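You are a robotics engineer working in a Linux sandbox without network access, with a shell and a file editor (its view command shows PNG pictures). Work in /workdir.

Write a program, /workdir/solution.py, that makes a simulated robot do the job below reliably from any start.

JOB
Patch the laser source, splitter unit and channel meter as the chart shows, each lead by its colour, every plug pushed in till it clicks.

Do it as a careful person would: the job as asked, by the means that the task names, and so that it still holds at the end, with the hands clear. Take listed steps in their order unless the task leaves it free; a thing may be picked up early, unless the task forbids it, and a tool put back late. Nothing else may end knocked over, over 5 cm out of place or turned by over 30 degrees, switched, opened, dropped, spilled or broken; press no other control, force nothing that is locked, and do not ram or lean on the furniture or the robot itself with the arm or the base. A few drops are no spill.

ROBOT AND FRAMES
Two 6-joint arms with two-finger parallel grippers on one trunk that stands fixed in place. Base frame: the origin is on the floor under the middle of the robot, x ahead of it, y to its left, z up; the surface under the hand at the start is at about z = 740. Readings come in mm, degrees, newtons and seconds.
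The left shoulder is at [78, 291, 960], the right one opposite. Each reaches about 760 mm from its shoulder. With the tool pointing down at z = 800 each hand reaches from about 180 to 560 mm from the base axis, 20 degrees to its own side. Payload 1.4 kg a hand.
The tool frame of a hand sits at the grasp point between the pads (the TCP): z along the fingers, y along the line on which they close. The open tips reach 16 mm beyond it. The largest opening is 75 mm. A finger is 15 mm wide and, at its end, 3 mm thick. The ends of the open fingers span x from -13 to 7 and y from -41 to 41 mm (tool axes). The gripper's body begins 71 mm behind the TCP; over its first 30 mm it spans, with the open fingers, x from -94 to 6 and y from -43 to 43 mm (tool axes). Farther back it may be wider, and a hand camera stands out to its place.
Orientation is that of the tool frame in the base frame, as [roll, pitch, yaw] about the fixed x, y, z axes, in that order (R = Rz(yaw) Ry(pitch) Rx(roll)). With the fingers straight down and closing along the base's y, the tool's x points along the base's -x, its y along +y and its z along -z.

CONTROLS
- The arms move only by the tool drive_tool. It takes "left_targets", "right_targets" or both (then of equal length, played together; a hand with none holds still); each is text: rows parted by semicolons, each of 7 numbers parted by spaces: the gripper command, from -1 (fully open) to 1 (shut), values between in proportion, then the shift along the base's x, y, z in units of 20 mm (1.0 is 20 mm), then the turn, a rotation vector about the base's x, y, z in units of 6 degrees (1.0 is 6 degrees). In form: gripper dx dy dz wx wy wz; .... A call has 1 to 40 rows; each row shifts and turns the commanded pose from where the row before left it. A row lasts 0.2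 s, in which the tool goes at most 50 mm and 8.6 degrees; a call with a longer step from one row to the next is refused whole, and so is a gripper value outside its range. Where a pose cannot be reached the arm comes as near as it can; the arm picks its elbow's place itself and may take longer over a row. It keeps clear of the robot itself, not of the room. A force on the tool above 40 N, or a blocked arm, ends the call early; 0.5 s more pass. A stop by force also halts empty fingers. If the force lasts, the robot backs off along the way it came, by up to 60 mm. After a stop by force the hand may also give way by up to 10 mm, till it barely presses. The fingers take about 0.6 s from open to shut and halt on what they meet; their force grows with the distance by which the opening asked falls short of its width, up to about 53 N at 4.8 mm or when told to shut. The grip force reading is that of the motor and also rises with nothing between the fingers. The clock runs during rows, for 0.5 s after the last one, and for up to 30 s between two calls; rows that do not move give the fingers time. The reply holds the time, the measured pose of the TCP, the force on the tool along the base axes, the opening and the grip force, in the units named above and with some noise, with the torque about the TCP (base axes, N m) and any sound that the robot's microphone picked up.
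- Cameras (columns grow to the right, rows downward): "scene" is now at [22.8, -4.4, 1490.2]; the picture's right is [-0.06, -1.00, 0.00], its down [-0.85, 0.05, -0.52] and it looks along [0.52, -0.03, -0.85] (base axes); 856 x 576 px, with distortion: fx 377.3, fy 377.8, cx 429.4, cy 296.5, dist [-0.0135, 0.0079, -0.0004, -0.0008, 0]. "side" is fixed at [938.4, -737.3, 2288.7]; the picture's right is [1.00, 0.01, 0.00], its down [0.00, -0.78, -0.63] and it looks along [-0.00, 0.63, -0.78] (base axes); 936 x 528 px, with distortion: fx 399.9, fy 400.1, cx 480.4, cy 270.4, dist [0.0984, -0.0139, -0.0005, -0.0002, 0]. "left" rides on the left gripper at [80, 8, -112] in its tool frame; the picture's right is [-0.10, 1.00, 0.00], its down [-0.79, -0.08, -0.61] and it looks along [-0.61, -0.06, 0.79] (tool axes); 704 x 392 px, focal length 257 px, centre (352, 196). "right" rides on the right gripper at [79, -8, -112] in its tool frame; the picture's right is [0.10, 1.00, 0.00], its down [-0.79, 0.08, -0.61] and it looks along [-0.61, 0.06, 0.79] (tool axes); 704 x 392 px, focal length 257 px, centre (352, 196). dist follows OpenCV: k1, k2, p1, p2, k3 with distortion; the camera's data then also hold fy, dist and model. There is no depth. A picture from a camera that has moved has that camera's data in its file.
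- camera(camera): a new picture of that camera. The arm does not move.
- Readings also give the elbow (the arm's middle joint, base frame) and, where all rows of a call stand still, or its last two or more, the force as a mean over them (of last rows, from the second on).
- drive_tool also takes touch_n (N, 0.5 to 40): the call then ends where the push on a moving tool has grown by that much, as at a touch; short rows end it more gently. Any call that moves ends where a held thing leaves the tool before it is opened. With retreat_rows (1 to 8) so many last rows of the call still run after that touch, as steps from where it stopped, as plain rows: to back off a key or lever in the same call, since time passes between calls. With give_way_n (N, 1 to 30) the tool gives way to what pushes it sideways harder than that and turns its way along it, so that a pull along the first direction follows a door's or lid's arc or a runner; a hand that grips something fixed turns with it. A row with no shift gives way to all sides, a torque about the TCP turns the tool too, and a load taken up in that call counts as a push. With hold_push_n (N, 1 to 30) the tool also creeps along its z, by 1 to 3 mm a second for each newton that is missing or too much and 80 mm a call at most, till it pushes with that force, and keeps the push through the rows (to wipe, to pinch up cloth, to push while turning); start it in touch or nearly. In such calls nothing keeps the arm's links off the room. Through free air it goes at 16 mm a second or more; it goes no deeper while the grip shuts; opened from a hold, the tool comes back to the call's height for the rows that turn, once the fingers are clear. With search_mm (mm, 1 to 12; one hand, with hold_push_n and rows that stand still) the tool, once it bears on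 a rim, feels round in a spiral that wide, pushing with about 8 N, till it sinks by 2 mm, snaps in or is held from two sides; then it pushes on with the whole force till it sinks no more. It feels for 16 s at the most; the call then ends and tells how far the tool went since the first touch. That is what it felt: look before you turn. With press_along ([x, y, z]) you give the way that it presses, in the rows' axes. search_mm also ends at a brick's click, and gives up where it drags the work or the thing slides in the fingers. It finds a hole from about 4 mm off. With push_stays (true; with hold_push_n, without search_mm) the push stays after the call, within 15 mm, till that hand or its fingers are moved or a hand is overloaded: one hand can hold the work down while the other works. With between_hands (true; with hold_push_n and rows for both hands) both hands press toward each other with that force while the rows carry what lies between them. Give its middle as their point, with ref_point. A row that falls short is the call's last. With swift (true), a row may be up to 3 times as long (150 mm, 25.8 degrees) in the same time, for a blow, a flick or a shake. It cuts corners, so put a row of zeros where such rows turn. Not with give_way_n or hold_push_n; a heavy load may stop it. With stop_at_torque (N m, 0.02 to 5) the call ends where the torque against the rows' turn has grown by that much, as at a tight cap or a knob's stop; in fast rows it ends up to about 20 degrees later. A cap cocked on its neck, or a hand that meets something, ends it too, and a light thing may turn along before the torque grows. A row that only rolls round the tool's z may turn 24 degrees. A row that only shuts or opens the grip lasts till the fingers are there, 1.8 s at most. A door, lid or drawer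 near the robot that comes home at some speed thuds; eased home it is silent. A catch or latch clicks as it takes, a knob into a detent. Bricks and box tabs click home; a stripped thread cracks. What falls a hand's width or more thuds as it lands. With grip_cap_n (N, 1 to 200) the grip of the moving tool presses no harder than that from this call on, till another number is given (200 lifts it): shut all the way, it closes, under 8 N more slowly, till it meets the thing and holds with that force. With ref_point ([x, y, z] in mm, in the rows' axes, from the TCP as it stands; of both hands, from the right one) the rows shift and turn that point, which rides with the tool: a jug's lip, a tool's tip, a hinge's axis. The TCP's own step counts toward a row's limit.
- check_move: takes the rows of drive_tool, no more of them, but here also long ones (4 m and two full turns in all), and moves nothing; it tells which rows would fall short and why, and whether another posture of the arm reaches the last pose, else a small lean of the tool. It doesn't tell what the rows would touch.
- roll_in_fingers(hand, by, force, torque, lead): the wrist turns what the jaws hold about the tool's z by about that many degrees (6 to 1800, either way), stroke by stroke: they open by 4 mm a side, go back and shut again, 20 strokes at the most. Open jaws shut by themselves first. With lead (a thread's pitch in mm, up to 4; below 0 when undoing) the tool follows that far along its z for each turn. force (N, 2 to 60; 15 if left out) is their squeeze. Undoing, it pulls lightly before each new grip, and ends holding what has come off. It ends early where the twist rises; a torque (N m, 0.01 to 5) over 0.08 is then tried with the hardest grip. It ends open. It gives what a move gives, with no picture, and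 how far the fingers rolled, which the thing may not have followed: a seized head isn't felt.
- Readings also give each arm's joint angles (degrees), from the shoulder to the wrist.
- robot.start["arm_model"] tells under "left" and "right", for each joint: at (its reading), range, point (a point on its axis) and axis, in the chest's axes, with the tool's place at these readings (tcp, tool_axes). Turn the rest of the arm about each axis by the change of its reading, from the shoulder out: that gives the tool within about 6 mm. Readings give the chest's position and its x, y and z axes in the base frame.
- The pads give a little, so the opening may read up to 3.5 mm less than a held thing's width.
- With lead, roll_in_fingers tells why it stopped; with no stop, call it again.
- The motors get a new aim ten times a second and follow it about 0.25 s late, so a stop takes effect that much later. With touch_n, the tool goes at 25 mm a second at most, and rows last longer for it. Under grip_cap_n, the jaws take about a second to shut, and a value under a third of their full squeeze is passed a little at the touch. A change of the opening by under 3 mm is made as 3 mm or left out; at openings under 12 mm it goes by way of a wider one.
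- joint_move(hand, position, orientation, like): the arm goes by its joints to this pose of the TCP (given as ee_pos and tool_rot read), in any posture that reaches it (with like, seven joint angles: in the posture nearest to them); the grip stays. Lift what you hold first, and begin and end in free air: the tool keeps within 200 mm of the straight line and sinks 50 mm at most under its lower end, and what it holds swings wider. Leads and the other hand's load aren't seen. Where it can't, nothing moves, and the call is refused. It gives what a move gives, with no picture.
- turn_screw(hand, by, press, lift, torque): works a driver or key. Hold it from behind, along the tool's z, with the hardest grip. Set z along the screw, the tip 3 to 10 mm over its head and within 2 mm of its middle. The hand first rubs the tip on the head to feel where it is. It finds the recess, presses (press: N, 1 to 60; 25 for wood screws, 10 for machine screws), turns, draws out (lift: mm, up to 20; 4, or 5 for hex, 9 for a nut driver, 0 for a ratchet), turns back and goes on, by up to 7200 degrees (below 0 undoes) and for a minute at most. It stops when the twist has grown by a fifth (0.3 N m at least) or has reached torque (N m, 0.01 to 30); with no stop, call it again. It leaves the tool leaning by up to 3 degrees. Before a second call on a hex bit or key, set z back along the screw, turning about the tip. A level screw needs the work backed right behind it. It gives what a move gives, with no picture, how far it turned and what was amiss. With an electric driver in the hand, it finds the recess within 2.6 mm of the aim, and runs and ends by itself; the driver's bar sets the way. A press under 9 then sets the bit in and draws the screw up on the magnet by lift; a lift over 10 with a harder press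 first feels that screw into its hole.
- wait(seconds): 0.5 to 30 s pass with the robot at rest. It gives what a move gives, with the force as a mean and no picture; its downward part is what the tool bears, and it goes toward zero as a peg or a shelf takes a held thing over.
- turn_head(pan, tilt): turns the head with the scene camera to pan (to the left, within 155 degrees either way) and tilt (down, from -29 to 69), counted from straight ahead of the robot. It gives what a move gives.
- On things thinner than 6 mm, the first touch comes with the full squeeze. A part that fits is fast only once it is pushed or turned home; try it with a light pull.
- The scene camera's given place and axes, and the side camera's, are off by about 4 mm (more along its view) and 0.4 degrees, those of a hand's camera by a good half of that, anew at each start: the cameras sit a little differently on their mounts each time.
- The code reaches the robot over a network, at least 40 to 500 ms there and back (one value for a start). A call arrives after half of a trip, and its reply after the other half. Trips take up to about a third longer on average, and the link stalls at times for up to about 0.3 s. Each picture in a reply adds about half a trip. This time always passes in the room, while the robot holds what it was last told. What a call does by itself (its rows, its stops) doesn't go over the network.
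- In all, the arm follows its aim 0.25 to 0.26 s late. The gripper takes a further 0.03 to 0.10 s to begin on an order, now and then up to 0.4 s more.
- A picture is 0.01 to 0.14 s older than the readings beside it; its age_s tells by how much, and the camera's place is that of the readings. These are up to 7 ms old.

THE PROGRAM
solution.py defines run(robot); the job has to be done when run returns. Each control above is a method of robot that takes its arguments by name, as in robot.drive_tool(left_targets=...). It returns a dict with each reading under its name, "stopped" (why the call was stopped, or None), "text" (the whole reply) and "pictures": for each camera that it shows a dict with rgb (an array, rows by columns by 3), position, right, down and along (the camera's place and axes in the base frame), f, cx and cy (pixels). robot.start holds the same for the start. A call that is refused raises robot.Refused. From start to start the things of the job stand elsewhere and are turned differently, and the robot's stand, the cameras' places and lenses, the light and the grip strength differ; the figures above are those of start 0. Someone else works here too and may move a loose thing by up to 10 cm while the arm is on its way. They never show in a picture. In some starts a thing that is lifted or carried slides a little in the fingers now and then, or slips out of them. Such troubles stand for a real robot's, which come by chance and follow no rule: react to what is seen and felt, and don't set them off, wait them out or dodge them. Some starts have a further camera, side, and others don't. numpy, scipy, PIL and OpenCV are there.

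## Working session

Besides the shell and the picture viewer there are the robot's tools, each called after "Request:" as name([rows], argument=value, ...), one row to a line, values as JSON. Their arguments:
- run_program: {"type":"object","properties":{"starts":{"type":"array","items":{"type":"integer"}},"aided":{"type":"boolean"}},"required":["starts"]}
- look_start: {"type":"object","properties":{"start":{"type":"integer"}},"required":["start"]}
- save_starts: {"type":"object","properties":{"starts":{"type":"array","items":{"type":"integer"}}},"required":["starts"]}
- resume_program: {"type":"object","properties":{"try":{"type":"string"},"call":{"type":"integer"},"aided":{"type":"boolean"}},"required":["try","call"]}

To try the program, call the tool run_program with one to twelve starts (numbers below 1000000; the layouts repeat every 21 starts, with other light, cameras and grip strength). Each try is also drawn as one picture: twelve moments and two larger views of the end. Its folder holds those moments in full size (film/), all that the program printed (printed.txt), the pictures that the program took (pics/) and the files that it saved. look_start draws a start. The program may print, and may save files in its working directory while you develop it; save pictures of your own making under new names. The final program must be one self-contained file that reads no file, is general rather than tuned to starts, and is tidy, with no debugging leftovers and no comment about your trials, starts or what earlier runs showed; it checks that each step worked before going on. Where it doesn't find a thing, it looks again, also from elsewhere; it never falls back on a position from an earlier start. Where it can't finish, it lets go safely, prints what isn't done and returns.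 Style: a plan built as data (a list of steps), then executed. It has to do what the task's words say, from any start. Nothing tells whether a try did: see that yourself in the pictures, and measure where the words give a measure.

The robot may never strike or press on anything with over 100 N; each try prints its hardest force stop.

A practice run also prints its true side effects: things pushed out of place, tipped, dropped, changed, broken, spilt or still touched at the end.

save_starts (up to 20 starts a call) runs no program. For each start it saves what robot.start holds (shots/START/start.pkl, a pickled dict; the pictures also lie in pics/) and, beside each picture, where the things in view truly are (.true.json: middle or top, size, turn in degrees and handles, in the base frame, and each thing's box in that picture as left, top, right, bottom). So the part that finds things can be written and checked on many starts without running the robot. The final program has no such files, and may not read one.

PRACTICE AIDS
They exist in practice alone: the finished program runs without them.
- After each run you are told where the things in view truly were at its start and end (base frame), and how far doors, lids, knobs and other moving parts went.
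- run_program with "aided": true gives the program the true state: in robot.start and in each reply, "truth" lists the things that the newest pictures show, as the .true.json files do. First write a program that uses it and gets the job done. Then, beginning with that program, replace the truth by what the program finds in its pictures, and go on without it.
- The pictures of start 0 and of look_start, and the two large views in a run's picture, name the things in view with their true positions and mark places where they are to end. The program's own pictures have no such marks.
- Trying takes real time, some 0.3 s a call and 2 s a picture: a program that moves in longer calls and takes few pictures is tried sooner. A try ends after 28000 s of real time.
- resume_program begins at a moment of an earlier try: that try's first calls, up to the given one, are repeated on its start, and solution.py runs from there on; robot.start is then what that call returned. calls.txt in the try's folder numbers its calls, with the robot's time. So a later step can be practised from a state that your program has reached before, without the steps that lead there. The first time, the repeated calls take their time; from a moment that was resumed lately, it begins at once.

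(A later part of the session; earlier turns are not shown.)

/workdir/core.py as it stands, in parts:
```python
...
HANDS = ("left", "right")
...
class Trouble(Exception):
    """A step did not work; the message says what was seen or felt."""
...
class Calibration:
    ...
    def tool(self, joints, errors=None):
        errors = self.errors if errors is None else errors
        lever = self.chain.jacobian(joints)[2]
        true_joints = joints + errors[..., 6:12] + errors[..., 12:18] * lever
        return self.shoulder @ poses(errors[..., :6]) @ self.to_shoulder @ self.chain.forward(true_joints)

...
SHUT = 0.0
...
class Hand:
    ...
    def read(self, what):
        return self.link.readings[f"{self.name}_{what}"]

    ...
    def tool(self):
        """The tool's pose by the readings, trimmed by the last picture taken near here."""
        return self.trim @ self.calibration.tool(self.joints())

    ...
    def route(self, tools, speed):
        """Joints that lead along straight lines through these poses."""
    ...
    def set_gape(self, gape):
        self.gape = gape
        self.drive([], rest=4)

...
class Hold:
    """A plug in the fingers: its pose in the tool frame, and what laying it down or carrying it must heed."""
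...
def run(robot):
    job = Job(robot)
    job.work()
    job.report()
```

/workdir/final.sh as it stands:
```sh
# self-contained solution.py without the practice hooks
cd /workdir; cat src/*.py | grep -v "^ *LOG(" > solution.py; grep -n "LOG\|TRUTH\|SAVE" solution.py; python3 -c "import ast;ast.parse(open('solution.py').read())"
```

View /workdir/runs/055_start102/film.png

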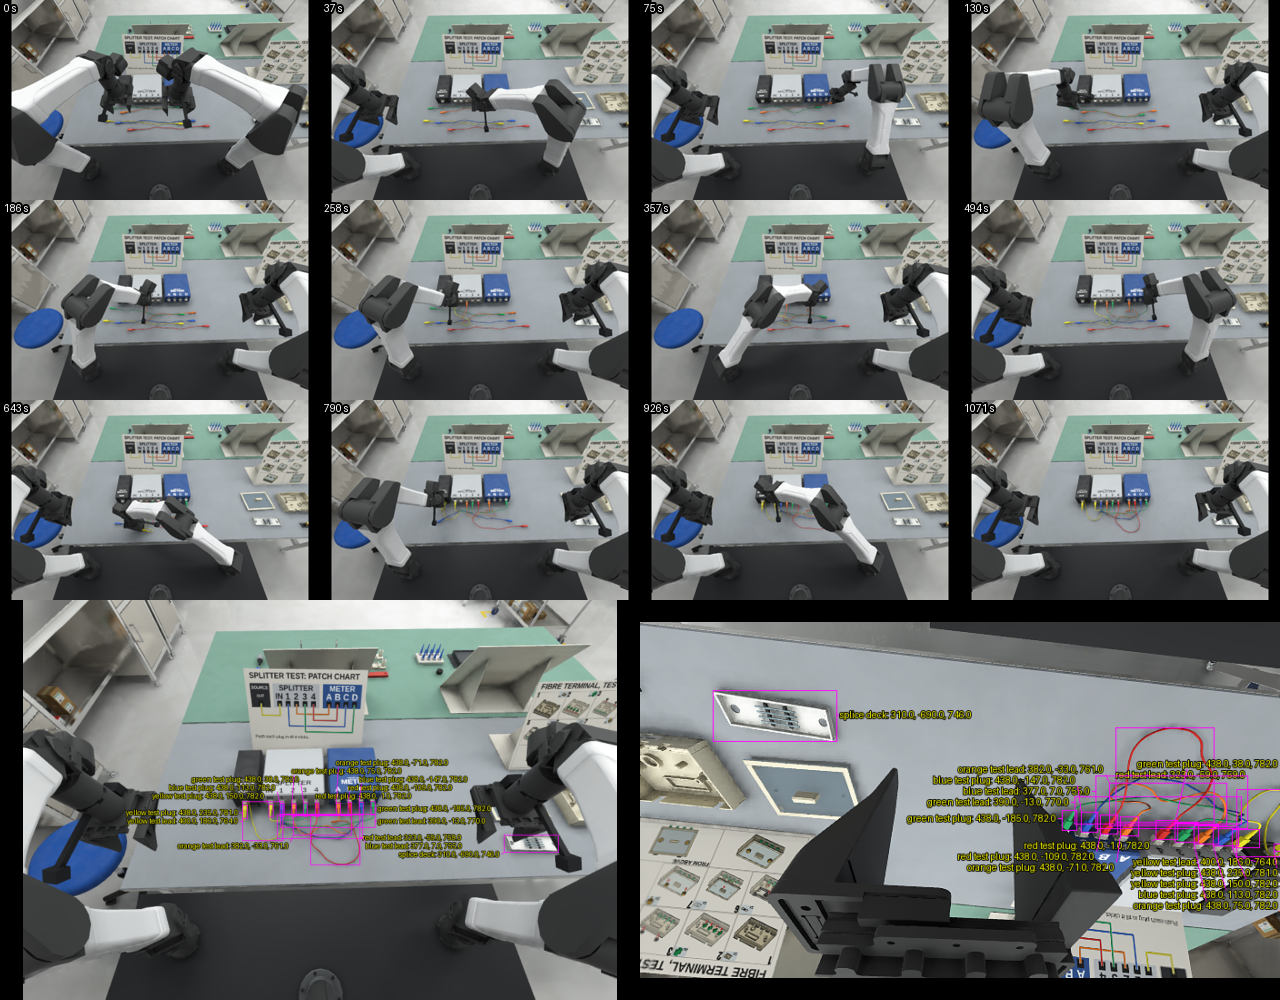

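```bash
cd /workdir && cp solution.py sol_055.py && cp -r src src_bak6; ls runs/055_start102; tail -5 runs/055_start102/calls.txt; cat src/b_panel.py
```

```text
calls.txt
film
film.png
pics
printed.txt
solution.py
823 1064.6 s drive_tool
824 1064.7 s camera
825 1066.3 s drive_tool
826 1067.6 s drive_tool
827 1070.6 s drive_tool


# ---------------------------------------------------------------- the panel in a picture

PATCH_STEP = 0.5


def mouth_template(step, blur):
    """A port's face seen straight on: a dark mouth in a pale rim."""
    profiles = []
    for half, rim in zip(np.array(MOUTH) / 2, (1.8, 1.8)):
        count = int(round((half + rim) / step))
        along = np.abs(np.arange(-count, count + 1) * step)
        profiles.append(1 / (1 + np.exp(1.7 * (along - half) / blur)))
    return (1 - np.outer(profiles[1], profiles[0])).astype(np.float32)


def match_patch(view, middle, template, radius, least):
    """The pixel at which a patch of an upright face is found near where it should be."""
    margin = 2 * int(radius / PATCH_STEP)
    size = (template.shape[1] + margin, template.shape[0] + margin)
    patch, pixels = view.flatten(view.grey, middle, -EY, -EZ, size, PATCH_STEP)
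    scores = cv2.matchTemplate(patch, template, cv2.TM_CCOEFF_NORMED)
    _, best, _, (column, row) = cv2.minMaxLoc(scores)
    if best < least or not (0 < column < margin and 0 < row < margin):
        return None
    window = np.s_[row:row + template.shape[0], column:column + template.shape[1]]
    if not view.holds(pixels[window]).all() or patch[window].std() < 5:
        return None
    right = column + vertex(*scores[row, column - 1:column + 2]) - margin / 2
    down = row + vertex(*scores[row - 1:row + 2, column]) - margin / 2
    return view.pixel(middle - PATCH_STEP * (right * EY + down * EZ))


def match_edge(view, middle, along, across, sign):
    """A sighting of a straight edge within two pixels of where it should be."""
    middle = np.array(middle)
    here, ahead, beside = view.project([middle, middle + along, middle + across])
    way = (ahead - here) / np.linalg.norm(ahead - here)
    normal = np.array([-way[1], way[0]])
    normal *= np.sign(normal @ (beside - here))
    offsets = np.arange(-4, 4.1, 0.5)
    pixels = here + offsets[None, :, None] * normal + np.arange(-5, 6)[:, None, None] * way
    if not view.holds(pixels).all():
        return None
    slopes = sign * np.gradient(view.sample(view.grey, pixels), axis=1)
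    slope = slopes.mean(0)
    peak = 3 + int(np.argmax(slope[3:-3]))
    if peak in (3, len(slope) - 4) or slope[peak] < 2.5 or slopes[:, peak].min() < 0.3 * slope[peak]:
        return None
    offset = offsets[peak] + 0.5 * vertex(*slope[peak - 1:peak + 2])
    return [*middle, *normal, normal @ here + offset, 0.6]


def point_sightings(point, pixel, spread=0.25):
    """Sightings are rows: a point, a direction in the picture, how far along it the point shows, the spread."""
    return [[*point, 1, 0, pixel[0], spread], [*point, 0, 1, pixel[1], spread]]


def sighting_misses(view, sightings, camera):
    pixels = view.project(sightings[:, :3], camera)
    return ((pixels * sightings[:, 3:5]).sum(-1) - sightings[:, 5]) / sightings[:, 6]


def fit_pose(misses_at, start, expected, covariance, scales):
    """The pose that best suits some sightings and what was expected; stray sightings count little."""
    information = np.linalg.inv(covariance)
    trials = np.vstack([np.zeros(6), 0.01 * np.eye(6)])
    for scale in scales:
        misses = misses_at(moved(start, trials))
        slope = (misses[1:] - misses[0]) / 0.01
        weighted = slope / (1 + (misses[0] / scale) ** 2)
        start = moved(start, np.linalg.solve(weighted @ slope.T + information,
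                                             -weighted @ misses[0] - information @ gap(expected, start)))
    return start


def fit_camera(view, sightings, expected, covariance):
    """Set the view's camera to suit the sightings and what was expected; give those that agree."""
    sightings = np.array(sightings)
    view.camera = fit_pose(lambda cameras: sighting_misses(view, sightings, cameras), view.camera,
                           expected, covariance, (60, 30, 15, 8, 4, 3, 2, 2, 2))
    return sightings[np.abs(sighting_misses(view, sightings, view.camera)) < 3.5]


def find_port_row(view):
    """Sightings of the row of ports, wherever it lies in the picture, by its pattern of gaps."""
    best = {}
    for depth in (0.0, -60.0, 60.0, -120.0, 120.0):
        face, pixels = view.flatten(view.grey, (depth, 0, PORT_Z), -EY, -EZ, (1300, 300), 1.0)
        template = mouth_template(1.0, 1.2)
        scores = cv2.matchTemplate(face, template, cv2.TM_CCOEFF_NORMED)
        rows, columns = np.nonzero((scores > 0.6) & (scores == cv2.dilate(scores, np.ones((9, 9)))))
        order = np.argsort(-scores[rows, columns])[:80]
        spots = np.column_stack([columns, rows])[order] + np.array(template.shape[::-1]) // 2
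        for first, second in np.ndindex(len(spots), len(spots)):
            step = spots[second] - spots[first]
            if 28 < step[0] < 50 and abs(step[1]) < 0.25 * step[0]:
                for index in (1, 2, 3, 4, 6, 7, 8):
                    row = grow_port_row(spots, {index: first, index + 1: second})
                    if len(row) > len(best):
                        best = {port: pixels[spots[spot][1], spots[spot][0]] for port, spot in row.items()}
    if len(best) < 8:
        return None
    names = list(PORTS)
    return [row for port, pixel in best.items() for row in point_sightings(port_point(names[port]), pixel, 0.7)]


def grow_port_row(spots, row):
    """From two neighbouring ports outward, take each spot that lies where the next port belongs."""
    along = np.array(list(PORTS.values()))
    seed = min(row)
    for port in sorted(set(range(len(along))) - set(row), key=lambda other: abs(other - seed - 0.5)):
        near = sorted(row, key=lambda other: abs(other - port))[:3]
        first, last = near[0], near[-1]
        scale = (spots[row[first]] - spots[row[last]]) / (along[first] - along[last])
        reach = along[port] - along[first]
        distances = np.linalg.norm(spots - spots[row[first]] - scale * reach, axis=1)
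        if distances.min() < 1.5 + 0.05 * abs(reach):
            row[port] = int(np.argmin(distances))
    return row


class Panel:
    """The marks by which a camera is placed: free mouths, edges, and the labels as first seen."""
    LABEL_SIZE = (48, 40)

    def __init__(self):
        self.filled = {}
        self.label_patches = {name: [] for name in PORTS}
        self.labels = {}

    @staticmethod
    def label_point(name):
        return np.array([FRONT_X, PORTS[name], LABEL_Z])

    @staticmethod
    def faces(view, point, least):
        way = point - view.camera[:3, 3]
        return way[0] > least * np.linalg.norm(way)

    def patch_sightings(self, view, radius):
        found = []
        for name in PORTS:
            point = port_point(name)
            blur = 0.2 + 0.8 * np.linalg.norm(point - view.camera[:3, 3]) / view.focal
            marks = [] if name in self.filled else [(point, mouth_template(PATCH_STEP, blur), 0.8)]
            if name in self.labels:
                marks.append((self.label_point(name), self.labels[name], 0.85))
            for middle, template, least in marks:
                pixel = match_patch(view, middle, template, radius, least) if self.faces(view, middle, 0.4) else None
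                if pixel is not None:
                    found += point_sightings(middle, pixel)
        return found

    def locate(self, view, covariance):
        """Move the view's camera to where the marks show it to be; give the sightings that agree."""
        expected = view.camera
        lever = np.linalg.norm(port_point("2") - expected[:3, 3])
        spread = np.sqrt(np.trace(covariance[:3, :3]) + np.radians(lever) ** 2 * np.trace(covariance[3:, 3:]))
        sightings = self.patch_sightings(view, np.clip(2.5 * spread, 4, 16))
        if len(sightings) >= 6:
            fit_camera(view, sightings, expected, covariance)
            sightings = self.patch_sightings(view, 2.5)
        if len(sightings) >= 6:
            fit_camera(view, sightings, expected, covariance)
            edges = [match_edge(view, *edge) for edge in EDGES]
            kept = fit_camera(view, sightings + [edge for edge in edges if edge], expected, covariance)
            if np.sum(kept[:, 6] < 0.5) >= max(6, 0.7 * len(sightings)):
                return kept
        view.camera = expected
        return None

    def collect_labels(self, view):
        """Keep the labels that this well-placed view shows from the front, clear of the fingers."""
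        for name in PORTS:
            middle = self.label_point(name)
            patch, pixels = view.flatten(view.grey, middle, -EY, -EZ, self.LABEL_SIZE, PATCH_STEP)
            if self.faces(view, middle, 0.6) and view.shows(pixels).all():
                distance = np.linalg.norm(middle - view.camera[:3, 3])
                self.label_patches[name].append((distance, (patch - patch.mean()) / (patch.std() + 1)))

    def settle_labels(self):
        for name, patches in self.label_patches.items():
            nearest = sorted(patches, key=lambda entry: entry[0])[:3]
            if nearest:
                self.labels[name] = np.median([patch for _, patch in nearest], axis=0).astype(np.float32)


# ---------------------------------------------------------------- an arm's errors

class Calibration:
    """Where an arm's hand truly is in the panel frame, for given readings of its joints.

    The unknowns are the shoulder's pose (6), the joints' offsets (6), their sag under the
    arm's weight (6) and the seat of the camera on the hand (6).
    """
    SPREAD = np.array([100, 200, 8, 0.7, 0.7, 8] + [1.5, 1.5, 1.5, 3, 3, 3] + [0.001, 0.03, 0.05, 0.1, 0.1, 0.1]
                      + [2.5, 2.5, 2.5, 0.3, 0.3, 0.3])
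    SCATTER = np.diag([0.5, 0.5, 0.5, 0.15, 0.15, 0.15]) ** 2

    def __init__(self, chain, mount, panel_guess):
        self.chain, self.mount = chain, mount
        self.to_shoulder = pose(-chain.points[0])
        self.shoulder = pose(chain.points[0] - panel_guess)
        self.errors = np.zeros(len(self.SPREAD))
        self.covariance = np.diag(self.SPREAD ** 2)
        self.views = []
        self.finger_sightings = None

    def tool(self, joints, errors=None):
        errors = self.errors if errors is None else errors
        lever = self.chain.jacobian(joints)[2]
        true_joints = joints + errors[..., 6:12] + errors[..., 12:18] * lever
        return self.shoulder @ poses(errors[..., :6]) @ self.to_shoulder @ self.chain.forward(true_joints)

    def shoulder_place(self):
        return (self.shoulder @ poses(self.errors[:6]))[:3, 3]

    def jacobian(self, joints):
        tools = np.array([self.tool(joints + nudge) for nudge in np.vstack([np.zeros(6), 0.01 * np.eye(6)])])
        return gap(tools[0], tools[1:]).T / 0.01

    def seat(self, errors=None):
        """The camera's pose in the tool frame."""
        return self.mount @ poses((self.errors if errors is None else errors)[..., 18:])

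    def trials(self):
        return self.errors + np.vstack([np.zeros(len(self.SPREAD)), 0.001 * np.eye(len(self.SPREAD))])

    def camera(self, joints):
        """The camera's pose, and how that moves with each unknown."""
        trials = self.trials()
        cameras = self.tool(joints, trials) @ self.seat(trials)
        return cameras[0], gap(cameras[0], cameras[1:]).T / 0.001

    def expect(self, joints):
        camera, slope = self.camera(joints)
        return camera, slope @ self.covariance @ slope.T + self.SCATTER

    def joints_for(self, tool, guess):
        """The readings at which the tool truly has this pose, and by how much it falls short."""
        joints = np.array(guess, float)
        for _ in range(6):
            wanted = self.chain.forward(joints) @ np.linalg.inv(self.tool(joints)) @ tool
            joints, miss = self.chain.inverse(wanted, joints)
            if miss > 60 or np.abs(gap(self.tool(joints), tool)).max() < 0.03:
                break
        return joints, np.abs(gap(self.tool(joints), tool) * [1, 1, 1, 3, 3, 3]).max()

    def learn(self, view, sightings, rounds=1):
        self.views.append((view.without_pixels(), sightings))
        self.refit(rounds)

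    def refit(self, rounds):
        nudges = np.vstack([np.zeros(6), 0.01 * np.eye(6)])
        for _ in range(rounds):
            information = np.diag(self.SPREAD ** -2.0)
            pull = -information @ self.errors
            for view, sightings in self.views:
                camera, slope = self.camera(view.joints)
                misses = sighting_misses(view, sightings, moved(camera, nudges))
                rates = (misses[1:] - misses[0]) / 0.01
                loosen = np.linalg.inv(np.eye(6) + rates @ rates.T @ self.SCATTER)
                information += slope.T @ loosen @ rates @ rates.T @ slope
                pull -= slope.T @ loosen @ rates @ misses[0]
            if self.finger_sightings:
                misses = sighting_misses(*self.finger_sightings, self.seat(self.trials()))
                rates = (misses[1:] - misses[0]) / 0.001
                information += rates @ rates.T
                pull -= rates @ misses[0]
            self.covariance = np.linalg.inv(information)
            self.errors = self.errors + self.covariance @ pull
```

```bash
cd /workdir && cat >> devrun.py <<'E'
def faults(rate):
    """practice only: let the plug fall now and then while it is carried"""
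    follow=Hold.follow; rng=[]
    def f(self,route,speed):
        hand=self.hand
        if not rng: rng.append(np.random.default_rng(int(abs(hand.link.robot.start['left_ee_pos'][0])*10))); rng.append(0)
        if len(route)>2 and hand.gape==SHUT and rng[1]<3 and rng[0].random()<rate:
            rng[1]+=1
            follow(self,route[:rng[0].integers(1,len(route)+1)],speed)
            hand.set_gape(26); hand.set_gape(SHUT); hand.link.adrift=set(HANDS)
            LOG('TROUBLE FAULT drop',self.colour,(hand.tool()@self.pose)[:3,3],hand.read('opening'))
            raise Trouble('the arm stopped: dropped')
        follow(self,route,speed)
    Hold.follow=f
E
cat > fault.sh <<'E'
cd /workdir; cat src/*.py > core.py
printf "import sys; sys.path.insert(0,'/workdir')\nimport devrun\ndevrun.faults($1)\ndef run(robot): devrun.run(robot)\n" > solution.py
E
sh fault.sh 0.22; cat solution.py; python3 -c "import solution"
```

```text
import sys; sys.path.insert(0,'/workdir')
import devrun
devrun.faults(0.22)
def run(robot): devrun.run(robot)
```

Request:
run_program(starts=[43,44,47,50,52,55,56,57], aided=true)

```text
start 43: the program ran to its end; ended at 1276 s after 944 calls; force stops 0; side effects: none; picture: runs/056_start43/film.png
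truly, at the start (base frame, mm): red test lead middle [318.0, -38.0, 742.0]; red test plug middle [313.0, 190.0, 745.0], turned 1.0 degrees; red test plug middle [324.0, -267.0, 745.0], turned -179.0 degrees; yellow test lead middle [362.0, 82.0, 743.0]; yellow test plug middle [356.0, 309.0, 745.0], turned 0.0 degrees; yellow test plug middle [359.0, -146.0, 745.0], turned 180.0 degrees; blue test lead middle [350.0, 101.0, 742.0]; blue test plug middle [321.0, 328.0, 745.0], turned 9.0 degrees; blue test plug middle [392.0, -123.0, 745.0], turned -171.0 degrees; green test lead middle [462.0, -28.0, 742.0]; green test plug middle [494.0, 192.0, 745.0], turned -1.0 degrees; green test plug middle [426.0, -249.0, 745.0], turned 174.0 degrees; orange test lead middle [461.0, 85.0, 743.0]; orange test plug middle [431.0, 311.0, 745.0], turned 7.0 degrees; orange test plug middle [491.0, -141.0, 745.0], turned -176.0 degrees
truly, at the end (base frame, mm): red test lead middle [372.0, -45.0, 759.0]; red test plug middle [488.0, -1.0, 782.0], turned -90.0 degrees; red test plug middle [488.0, -109.0, 782.0], turned -90.0 degrees; yellow test lead middle [435.0, 132.0, 757.0]; yellow test plug middle [488.0, 151.0, 782.0], turned -90.0 degrees; yellow test plug middle [488.0, 235.0, 782.0], turned -90.0 degrees; blue test lead middle [395.0, -7.0, 758.0]; blue test plug middle [488.0, 113.0, 782.0], turned -90.0 degrees; blue test plug middle [488.0, -147.0, 782.0], turned 90.0 degrees; green test lead middle [410.0, -33.0, 757.0]; green test plug middle [488.0, 37.0, 782.0], turned -90.0 degrees; green test plug middle [488.0, -185.0, 782.0], turned -90.0 degrees; orange test lead middle [418.0, 51.0, 762.0]; orange test plug middle [488.0, 75.0, 782.0], turned -90.0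 degrees; orange test plug middle [488.0, -71.0, 782.0], turned -90.0 degrees; splice deck middle [360.0, -690.0, 746.0], turned -93.0 degrees
port IN: the arm stopped: dropped
port IN: the arm stopped: dropped
port IN: the arm stopped: dropped
port C: the blue plug lies on its narrow side
port B: the red plug lies on its narrow side
port B: the red plug lies on its broad side
port B: the right arm stopped: right hand out of reach, approached as far as the arm can
patch: the right arm stopped: right hand out of reach, approached as far as the arm can
All ten plugs are home.

start 44: the program ran to its end; ended at 1107 s after 891 calls; force stops 0; side effects: none; picture: runs/056_start44/film.png
truly, at the start (base frame, mm): red test lead middle [323.0, -50.0, 742.0]; red test plug middle [320.0, 179.0, 745.0], turned 1.0 degrees; red test plug middle [327.0, -278.0, 745.0], turned -179.0 degrees; yellow test lead middle [392.0, 135.0, 742.0]; yellow test plug middle [383.0, 363.0, 745.0], turned 2.0 degrees; yellow test plug middle [400.0, -93.0, 745.0], turned -178.0 degrees; blue test lead middle [361.0, 40.0, 742.0]; blue test plug middle [362.0, 269.0, 745.0], turned 0.0 degrees; blue test plug middle [360.0, -189.0, 745.0], turned 180.0 degrees; green test lead middle [471.0, -63.0, 742.0]; green test plug middle [482.0, 165.0, 745.0], turned -3.0 degrees; green test plug middle [461.0, -291.0, 745.0], turned 177.0 degrees; orange test lead middle [457.0, 107.0, 742.0]; orange test plug middle [458.0, 335.0, 745.0], turned 0.0 degrees; orange test plug middle [453.0, -121.0, 747.0], turned 177.0 degrees
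truly, at the end (base frame, mm): red test lead middle [370.0, -54.0, 760.0]; red test plug middle [488.0, -1.0, 782.0], turned -90.0 degrees; red test plug middle [488.0, -109.0, 782.0], turned -90.0 degrees; yellow test lead middle [391.0, 163.0, 757.0]; yellow test plug middle [488.0, 235.0, 782.0], turned -90.0 degrees; yellow test plug middle [488.0, 151.0, 782.0], turned -90.0 degrees; blue test lead middle [384.0, -14.0, 757.0]; blue test plug middle [488.0, 113.0, 782.0], turned -90.0 degrees; blue test plug middle [488.0, -147.0, 782.0], turned -90.0 degrees; green test lead middle [386.0, -72.0, 757.0]; green test plug middle [488.0, 37.0, 782.0], turned -90.0 degrees; green test plug middle [488.0, -185.0, 782.0], turned -90.0 degrees; orange test lead middle [392.0, 48.0, 759.0]; orange test plug middle [488.0, 75.0, 782.0], turned -90.0 degrees; orange test plug middle [488.0, -71.0, 782.0], turned -90.0 degrees; splice deck middle [360.0, -690.0, 746.0], turned -93.0 degrees
port IN: the arm stopped: dropped
port A: the arm stopped: dropped
port A: the arm stopped: dropped
port 1: the fingers do not come down beside the blue plug
All ten plugs are home.

start 47: the program ran to its end; ended at 1284 s after 852 calls; force stops 0; side effects: none; picture: runs/056_start47/film.png
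truly, at the start (base frame, mm): red test lead middle [294.0, -61.0, 742.0]; red test plug middle [289.0, 167.0, 745.0], turned 1.0 degrees; red test plug middle [300.0, -290.0, 745.0], turned -179.0 degrees; yellow test lead middle [361.0, 111.0, 742.0]; yellow test plug middle [384.0, 338.0, 745.0], turned -6.0 degrees; yellow test plug middle [339.0, -117.0, 745.0], turned 174.0 degrees; blue test lead middle [396.0, -64.0, 742.0]; blue test plug middle [413.0, 160.0, 745.0], turned -23.0 degrees; blue test plug middle [416.0, -291.0, 745.0], turned -175.0 degrees; green test lead middle [507.0, 126.0, 742.0]; green test plug middle [523.0, 354.0, 745.0], turned -4.0 degrees; green test plug middle [489.0, -101.0, 745.0], turned 175.0 degrees; orange test lead middle [504.0, -46.0, 742.0]; orange test plug middle [499.0, 182.0, 745.0], turned 5.0 degrees; orange test plug middle [497.0, -275.0, 745.0], turned 178.0 degrees; splice deck middle [360.0, -690.0, 746.0], turned -93.0 degrees
truly, at the end (base frame, mm): red test lead middle [371.0, -60.0, 759.0]; red test plug middle [488.0, -1.0, 782.0], turned -90.0 degrees; red test plug middle [488.0, -109.0, 782.0], turned -90.0 degrees; yellow test lead middle [382.0, 171.0, 770.0]; yellow test plug middle [488.0, 235.0, 782.0], turned -90.0 degrees; yellow test plug middle [488.0, 151.0, 782.0], turned -90.0 degrees; blue test lead middle [393.0, -34.0, 757.0]; blue test plug middle [488.0, 113.0, 782.0], turned -90.0 degrees; blue test plug middle [488.0, -147.0, 782.0], turned -90.0 degrees; green test lead middle [422.0, -51.0, 758.0]; green test plug middle [488.0, 37.0, 782.0], turned -90.0 degrees; green test plug middle [488.0, -185.0, 782.0], turned -90.0 degrees; orange test lead middle [428.0,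 -58.0, 758.0]; orange test plug middle [488.0, 75.0, 782.0], turned -90.0 degrees; orange test plug middle [488.0, -71.0, 782.0], turned -90.0 degrees; splice deck middle [360.0, -690.0, 746.0], turned -93.0 degrees
port 2: the arm stopped: dropped
port D: the green plug lies on its narrow side
port 2: the fingers do not come down beside the orange plug
port 2: the left hand cannot reach a pose on its way
port OUT: the yellow plug lies on its narrow side
port OUT: the yellow plug lies on its broad side
All ten plugs are home.

start 50: the program ran to its end; ended at 1554 s after 1106 calls; force stops 1, the hardest at 40 N; side effects: none; picture: runs/056_start50/film.png
truly, at the start (base frame, mm): red test lead middle [314.0, -98.0, 742.0]; red test plug middle [334.0, 130.0, 745.0], turned -5.0 degrees; red test plug middle [294.0, -325.0, 745.0], turned 175.0 degrees; yellow test lead middle [353.0, 82.0, 742.0]; yellow test plug middle [362.0, 311.0, 745.0], turned -2.0 degrees; yellow test plug middle [345.0, -146.0, 745.0], turned 178.0 degrees; blue test lead middle [461.0, -45.0, 742.0]; blue test plug middle [500.0, 181.0, 745.0], turned -10.0 degrees; blue test plug middle [421.0, -270.0, 745.0], turned 170.0 degrees; green test lead middle [415.0, 155.0, 742.0]; green test plug middle [414.0, 384.0, 745.0], turned 0.0 degrees; green test plug middle [417.0, -73.0, 745.0], turned -180.0 degrees; orange test lead middle [449.0, 69.0, 743.0]; orange test plug middle [445.0, 298.0, 745.0], turned 1.0 degrees; orange test plug middle [453.0, -159.0, 745.0], turned -180.0 degrees
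truly, at the end (base frame, mm): red test lead middle [374.0, -41.0, 768.0]; red test plug middle [488.0, -1.0, 782.0], turned -90.0 degrees; red test plug middle [488.0, -109.0, 781.0], turned -90.0 degrees; yellow test lead middle [419.0, 114.0, 781.0]; yellow test plug middle [488.0, 235.0, 782.0], turned -89.0 degrees; yellow test plug middle [488.0, 151.0, 782.0], turned -90.0 degrees; blue test lead middle [418.0, -4.0, 773.0]; blue test plug middle [488.0, -147.0, 782.0], turned 89.0 degrees; blue test plug middle [488.0, 113.0, 782.0], turned -90.0 degrees; green test lead middle [420.0, -32.0, 769.0]; green test plug middle [488.0, 37.0, 782.0], turned -90.0 degrees; green test plug middle [488.0, -185.0, 782.0], turned 90.0 degrees; orange test lead middle [414.0, 22.0, 769.0]; orange test plug middle [488.0, 75.0, 782.0], turned 90.0 degrees; orange test plug middle [488.0, -71.0, 782.0], turned -90.0 degrees; splice deck middle [360.0, -690.0, 746.0], turned -93.0 degrees
port 1: the fingers do not come down beside the blue plug
port 1: the arm stopped: dropped
port 2: the arm stopped: dropped
port 2: the grip on the orange plug is 13.6 mm wide
port 2: the arm stopped: dropped
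port 2: the grip on the orange plug is 14.2 mm wide
port C: the left arm stopped: stopped in row 4 (left hand): the force on the tool passed its limit at 40 N (the readings are from after the stop); the commanded pose is now the measured one
port C: the blue plug lies on its narrow side
port D: the green plug lies on its narrow side
All ten plugs are home.

start 52: the program ran to its end; ended at 1466 s after 1048 calls; force stops 0; side effects: none; picture: runs/056_start52/film.png
truly, at the start (base frame, mm): red test lead middle [279.0, -78.0, 742.0]; red test plug middle [244.0, 148.0, 745.0], turned 9.0 degrees; red test plug middle [314.0, -303.0, 745.0], turned -171.0 degrees; yellow test lead middle [275.0, -49.0, 742.0]; yellow test plug middle [305.0, 178.0, 745.0], turned -8.0 degrees; yellow test plug middle [245.0, -275.0, 745.0], turned 172.0 degrees; blue test lead middle [463.0, -112.0, 742.0]; blue test plug middle [440.0, 115.0, 745.0], turned 3.0 degrees; blue test plug middle [487.0, -339.0, 745.0], turned -174.0 degrees; green test lead middle [428.0, 149.0, 743.0]; green test plug middle [394.0, 370.0, 745.0], turned 22.0 degrees; green test plug middle [432.0, -78.0, 745.0], turned -176.0 degrees; orange test lead middle [422.0, 53.0, 742.0]; orange test plug middle [454.0, 275.0, 745.0], turned -9.0 degrees; orange test plug middle [386.0, -167.0, 745.0], turned 174.0 degrees
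truly, at the end (base frame, mm): red test lead middle [323.0, -72.0, 758.0]; red test plug middle [438.0, -1.0, 782.0], turned -90.0 degrees; red test plug middle [438.0, -109.0, 782.0], turned -90.0 degrees; yellow test lead middle [330.0, 176.0, 761.0]; yellow test plug middle [438.0, 235.0, 782.0], turned 90.0 degrees; yellow test plug middle [438.0, 151.0, 782.0], turned 90.0 degrees; blue test lead middle [371.0, -48.0, 757.0]; blue test plug middle [438.0, 113.0, 782.0], turned -90.0 degrees; blue test plug middle [438.0, -147.0, 782.0], turned -90.0 degrees; green test lead middle [345.0, -51.0, 755.0]; green test plug middle [438.0, 37.0, 782.0], turned -90.0 degrees; green test plug middle [438.0, -185.0, 782.0], turned -90.0 degrees; orange test lead middle [355.0, -17.0, 761.0]; orange test plug middle [438.0, 75.0, 782.0], turned -90.0 degrees; orange test plug middle [438.0, -71.0, 782.0], turned 90.0 degrees; splice deck middle [310.0, -690.0, 746.0], turned -93.0 degrees
port 2: the fingers do not come down beside the orange plug
port 1: the arm stopped: dropped
port A: the orange plug lies on its narrow side
port IN: the fingers do not come down beside the yellow plug
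port IN: the arm stopped: dropped
port IN: the arm stopped: dropped
port IN: the yellow plug lies on its narrow side
port IN: the yellow plug lies on its broad side
All ten plugs are home.

start 55: the program ran to its end; ended at 1810 s after 1167 calls; force stops 0; side effects: none; picture: runs/056_start55/film.png
truly, at the start (base frame, mm): red test lead middle [311.0, -3.0, 742.0]; red test plug middle [304.0, 225.0, 745.0], turned 2.0 degrees; red test plug middle [319.0, -232.0, 745.0], turned -178.0 degrees; yellow test lead middle [393.0, 153.0, 742.0]; yellow test plug middle [388.0, 382.0, 745.0], turned 1.0 degrees; yellow test plug middle [397.0, -75.0, 745.0], turned -179.0 degrees; blue test lead middle [375.0, 30.0, 742.0]; blue test plug middle [378.0, 259.0, 745.0], turned -1.0 degrees; blue test plug middle [372.0, -198.0, 745.0], turned 179.0 degrees; green test lead middle [498.0, 141.0, 742.0]; green test plug middle [498.0, 369.0, 745.0], turned 0.0 degrees; green test plug middle [499.0, -88.0, 745.0], turned -180.0 degrees; orange test lead middle [478.0, 29.0, 742.0]; orange test plug middle [471.0, 258.0, 745.0], turned 2.0 degrees; orange test plug middle [486.0, -199.0, 745.0], turned -178.0 degrees
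truly, at the end (base frame, mm): red test lead middle [377.0, -41.0, 758.0]; red test plug middle [488.0, -1.0, 782.0], turned -90.0 degrees; red test plug middle [488.0, -109.0, 782.0], turned 90.0 degrees; yellow test lead middle [402.0, 140.0, 760.0]; yellow test plug middle [488.0, 235.0, 782.0], turned -90.0 degrees; yellow test plug middle [488.0, 151.0, 782.0], turned -89.0 degrees; blue test lead middle [394.0, -3.0, 757.0]; blue test plug middle [488.0, 113.0, 782.0], turned -90.0 degrees; blue test plug middle [488.0, -147.0, 782.0], turned -90.0 degrees; green test lead middle [425.0, -42.0, 771.0]; green test plug middle [488.0, 37.0, 782.0], turned -90.0 degrees; green test plug middle [488.0, -185.0, 781.0], turned 90.0 degrees; orange test lead middle [402.0, -3.0, 755.0]; orange test plug middle [488.0, 75.0, 782.0], turned -90.0 degrees; orange test plug middle [488.0, -71.0, 782.0], turned 90.0 degrees; splice deck middle [360.0, -690.0, 746.0], turned -93.0 degrees
port IN: the arm stopped: dropped
port 3: the arm stopped: dropped
port 3: the green plug is not under the fingers
port D: the fingers do not come down beside the green plug
port D: the fingers do not come down beside the green plug
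port D: the fingers do not come down beside the green plug
port D: the fingers do not come down beside the green plug
port D: the green plug lies on its narrow side
port D: the arm stopped: dropped
port B: the red plug lies on its narrow side
port D: the green plug lies on its broad side
All ten plugs are home.

start 56: the program ran to its end; ended at 1552 s after 963 calls; force stops 0; side effects: none; picture: runs/056_start56/film.png
truly, at the start (base frame, mm): red test lead middle [302.0, 160.0, 742.0]; red test plug middle [340.0, 385.0, 745.0], turned -10.0 degrees; red test plug middle [264.0, -65.0, 745.0], turned 172.0 degrees; yellow test lead middle [296.0, 20.0, 743.0]; yellow test plug middle [276.0, 237.0, 745.0], turned 0.0 degrees; yellow test plug middle [289.0, -202.0, 745.0], turned -178.0 degrees; blue test lead middle [357.0, 7.0, 742.0]; blue test plug middle [337.0, 235.0, 745.0], turned 5.0 degrees; blue test plug middle [376.0, -221.0, 745.0], turned -175.0 degrees; green test lead middle [406.0, 185.0, 742.0]; green test plug middle [458.0, 408.0, 745.0], turned -13.0 degrees; green test plug middle [332.0, -29.0, 745.0], turned 146.0 degrees; orange test lead middle [432.0, -46.0, 742.0]; orange test plug middle [444.0, 182.0, 745.0], turned -3.0 degrees; orange test plug middle [420.0, -274.0, 745.0], turned 177.0 degrees
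truly, at the end (base frame, mm): red test lead middle [361.0, 63.0, 762.0]; red test plug middle [438.0, 49.0, 782.0], turned -90.0 degrees; red test plug middle [438.0, -59.0, 782.0], turned -90.0 degrees; yellow test lead middle [365.0, 172.0, 765.0]; yellow test plug middle [438.0, 285.0, 782.0], turned -90.0 degrees; yellow test plug middle [438.0, 201.0, 782.0], turned -90.0 degrees; blue test lead middle [344.0, 17.0, 756.0]; blue test plug middle [438.0, 163.0, 782.0], turned -90.0 degrees; blue test plug middle [438.0, -97.0, 782.0], turned -90.0 degrees; green test lead middle [383.0, 7.0, 753.0]; green test plug middle [438.0, 87.0, 782.0], turned -90.0 degrees; green test plug middle [438.0, -136.0, 781.0], turned 92.0 degrees; orange test lead middle [369.0, 23.0, 774.0]; orange test plug middle [438.0, 125.0, 782.0], turned -90.0 degrees; orange test plug middle [438.0, -21.0, 781.0], turned 90.0 degrees; splice deck middle [310.0, -640.0, 746.0], turned -93.0 degrees
port D: the green plug lies on its narrow side
port 1: the arm stopped: dropped
port A: the arm stopped: dropped
port A: the orange plug is not under the fingers
port A: the orange plug is not under the fingers
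port A: the orange plug has slipped in the fingers
port A: the fingers do not come down beside the orange plug
port A: the fingers do not come down beside the orange plug
port A: the orange plug lies on its broad side
All ten plugs are home.

start 57: the program ran to its end; ended at 1367 s after 953 calls; force stops 0; side effects: none; picture: runs/056_start57/film.png
truly, at the start (base frame, mm): red test lead middle [454.0, 143.0, 742.0]; red test plug middle [415.0, 368.0, 745.0], turned 10.0 degrees; red test plug middle [489.0, -82.0, 748.0], turned -171.0 degrees; yellow test lead middle [346.0, 85.0, 742.0]; yellow test plug middle [334.0, 313.0, 745.0], turned 3.0 degrees; yellow test plug middle [358.0, -143.0, 745.0], turned -177.0 degrees; blue test lead middle [383.0, -64.0, 742.0]; blue test plug middle [374.0, 164.0, 745.0], turned 2.0 degrees; blue test plug middle [393.0, -293.0, 745.0], turned -178.0 degrees; green test lead middle [420.0, 47.0, 742.0]; green test plug middle [396.0, 271.0, 745.0], turned 19.0 degrees; green test plug middle [420.0, -181.0, 745.0], turned 180.0 degrees; orange test lead middle [498.0, 6.0, 742.0]; orange test plug middle [494.0, 235.0, 745.0], turned 1.0 degrees; orange test plug middle [502.0, -222.0, 745.0], turned -179.0 degrees; splice deck middle [360.0, -690.0, 746.0], turned -93.0 degrees
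truly, at the end (base frame, mm): red test lead middle [399.0, -14.0, 769.0]; red test plug middle [488.0, -1.0, 782.0], turned -90.0 degrees; red test plug middle [488.0, -109.0, 782.0], turned -90.0 degrees; yellow test lead middle [417.0, 116.0, 774.0]; yellow test plug middle [488.0, 235.0, 782.0], turned -89.0 degrees; yellow test plug middle [488.0, 151.0, 782.0], turned -89.0 degrees; blue test lead middle [418.0, -9.0, 776.0]; blue test plug middle [488.0, -147.0, 782.0], turned 90.0 degrees; blue test plug middle [488.0, 113.0, 782.0], turned -90.0 degrees; green test lead middle [402.0, -40.0, 759.0]; green test plug middle [488.0, 37.0, 782.0], turned -90.0 degrees; green test plug middle [488.0, -185.0, 782.0], turned -91.0 degrees; orange test lead middle [386.0, 16.0, 763.0]; orange test plug middle [488.0, 75.0, 782.0], turned -90.0 degrees; orange test plug middle [488.0, -71.0, 782.0], turned -90.0 degrees; splice deck middle [360.0, -690.0, 746.0], turned -93.0 degrees
port A: the arm stopped: dropped
port A: the arm stopped: dropped
port A: the arm stopped: dropped
port C: the blue plug lies on its narrow side
port C: the left hand does not feel the bench
port C: the left hand does not feel the bench
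All ten plugs are home.
```

```bash
cd /workdir; grep -n "TROUBLE" runs/056_start43/dev.txt | cut -c1-160; awk 'NR>=1' runs/056_start43/dev.txt | grep -B14 -A8 "out of reach" | cut -c1-190 | head -60
```

```text
41:[ 179 p 44   225] TROUBLE FAULT drop yellow [-140.53 -227.16   89.43] 0.0
42:[ 179 p 44   225] TROUBLE IN the arm stopped: dropped
50:[ 212 p 51   273] TROUBLE FAULT drop yellow [-16.37  75.8   87.67] 0.0
51:[ 212 p 51   273] TROUBLE IN the arm stopped: dropped
64:[ 261 p 59   336] TROUBLE FAULT drop yellow [-67.55 176.18  87.27] 0.0
65:[ 261 p 59   336] TROUBLE IN the arm stopped: dropped
110:[ 408 p 98   518] TROUBLE C the blue plug lies on its narrow side
224:[ 795 p184  1040] TROUBLE B the red plug lies on its narrow side
235:[ 834 p190  1106] TROUBLE B the red plug lies on its broad side
239:[ 847 p192  1129] TROUBLE B the right arm stopped: right hand out of reach, approached as far as the arm can
241:[ 848 p192  1130] TROUBLE3 patch the right arm stopped: right hand out of reach, approached as far as the arm can
[ 801 p185  1055]  fetch red B [-170.38 -359.85    4.24] -87 right Grip(tilt=35, skew=180, lean=0, along=-22.5) 0.1 T(334 -259 746 y-176 t91 z740-752)
[ 804 p186  1058]   low 1.0 [-171.07 -358.2     4.4 ]
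[ 809 p187  1063]   touch share 1.0 miss [-0.68 -1.92  0.8 ] [-170.33 -357.72    4.87] True T(334 -259 746 y-176 t91 z740-752)
[ 810 p187  1065]   opening 9.0
[ 810 p187  1065]   move to [-180.62 -178.04    4.9 ] -41.98 -0.0
[ 820 p187  1084]   laid T(309 -87 747 y-31 t91 z740-754)
[ 824 p188  1096]  fetch red B [-179.36 -184.09    4.62] -33 left Grip(tilt=3, skew=0, lean=0, along=-9.0) 0.1 T(305 -94 745 y-32 t90 z740-750)
[ 827 p189  1099]   low 0.95 [-177.79 -183.96    4.92]
[ 833 p190  1104]   touch share 0.98 miss [ 1.53 -0.2  -0.34] [-178.26 -183.22    5.03] False T(305 -94 745 y-32 t90 z740-750)
[ 834 p190  1106]   opening 9.9
[ 834 p190  1106] TROUBLE B the red plug lies on its broad side
[ 840 p191  1121]  fetch red B [-178.7  -184.34    4.89] -33 right Grip(tilt=30, skew=0, lean=0, along=-22.5) 0.3 T(304 -95 745 y-33 t90 z740-750)
[ 843 p192  1124]   low 0.95 [-177.84 -184.74    4.56]
[ 847 p192  1129]    drive ["row 5 (row 5: the arm would meet the robot's body; short by 3.0 mm and 0.0 degrees)"]
[ 847 p192  1129] TROUBLE B the right arm stopped: right hand out of reach, approached as far as the arm can
[ 848 p192  1130]    drive ["row 2 (row 2: the arm would meet the robot's body; short by 6.0 mm and 0.0 degrees)"]
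[ 848 p192  1130] TROUBLE3 patch the right arm stopped: right hand out of reach, approached as far as the arm can
[ 851 p192  1134]    renew right [ 0.2 -0.1  0.4  0.1  0.   0.3] [-0.   0.1 -0.1  0.2 -0.1  0.1]
[ 856 p193  1143]    renew left [-0.7  0.4 -0.2  0.  -0.  -0.8] [-0.  -0.1  0.  -0.1 -0.  -0. ]
[ 858 p194  1146]   depth OUT 1.0 [9.51 0.37 0.4 ] True T(488 235 782 y0 t90 z777-787)
[ 858 p194  1146]   depth IN 0.98 [9.21 0.14 0.42] True T(488 151 782 y0 t90 z777-787)
[ 860 p195  1148]   depth 1 0.96 [ 7.8  -0.03  0.72] True T(488 113 782 y0 t90 z777-787)
[ 860 p195  1148]   depth 2 0.98 [7.75 0.11 0.85] True T(488 75 782 y0 t89 z777-788)
[ 860 p195  1148]   depth 3 0.9 [ 9.26 -0.27  0.32] True T(488 37 782 y0 t91 z776-787)
[ 860 p195  1148]   depth 4 1.0 [9.01 0.12 0.38] True T(488 -1 782 y0 t90 z777-787)
```

```bash
cd /workdir && grep -B10 -A6 "does not feel" runs/056_start57/dev.txt | cut -c1-190 | head -60
```

```text
[ 825 p170  1166]   low 0.91 [-147.19  103.17    3.17]
[ 829 p171  1171]   touch share 0.78 miss [-2.37 -0.51  1.75] [-148.82  106.57    3.47] False T(364 149 746 y-156 t90 z740-751)
[ 834 p171  1177]   lifted 2.75 [-1.01 -0.55  1.91 -0.22  0.13 -0.09]
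[ 835 p171  1179]   opening 8.7
[ 835 p171  1179] TROUBLE C the blue plug lies on its narrow side
[ 841 p172  1195]  fetch blue C [-145.33   94.4     4.44] 96 left Grip(tilt=20, skew=180, lean=0, along=-41.0) 2.9 T(362 149 746 y82 t90 z740-751)
[ 844 p173  1198]   low 0.72 [-145.24   90.93    2.17]
[ 850 p174  1204]   touch share 0.63 miss [-1.85  2.5  -1.48] [-144.25   88.26    1.8 ] True T(362 149 746 y82 t90 z740-751)
[ 851 p174  1207]   opening 4.2
[ 851 p174  1207]   move to [-169.08  117.31    4.9 ] 74.12 -0.0
[ 860 p174  1217] TROUBLE C the left hand does not feel the bench
[ 860 p174  1217]   move to [-159.    131.29    4.9 ] 73.86 -0.0
[ 868 p174  1226] TROUBLE2 C the left hand does not feel the bench
[ 876 p174  1237]   laid T(369 149 746 y148 t88 z740-753)
[ 879 p175  1240]  fetch blue C [-136.48   99.42    4.36] 89 left Grip(tilt=3, skew=0, lean=0, along=-9.0) 2.1 T(369 149 746 y148 t88 z740-753)
[ 881 p176  1246]  fetch blue C [-136.22  102.16    4.3 ] 89 left Grip(tilt=3, skew=0, lean=0, along=-9.0) 0.1 T(369 149 746 y148 t88 z740-753)
[ 884 p177  1249]   low 1.0 [-136.22  101.99    4.37]
[ 890 p178  1256]   touch share 0.99 miss [ 0.84 -0.08 -1.42] [-135.96  101.55    4.1 ] False T(369 149 746 y148 t88 z740-753)
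[ 891 p178  1258]   opening 8.8
```

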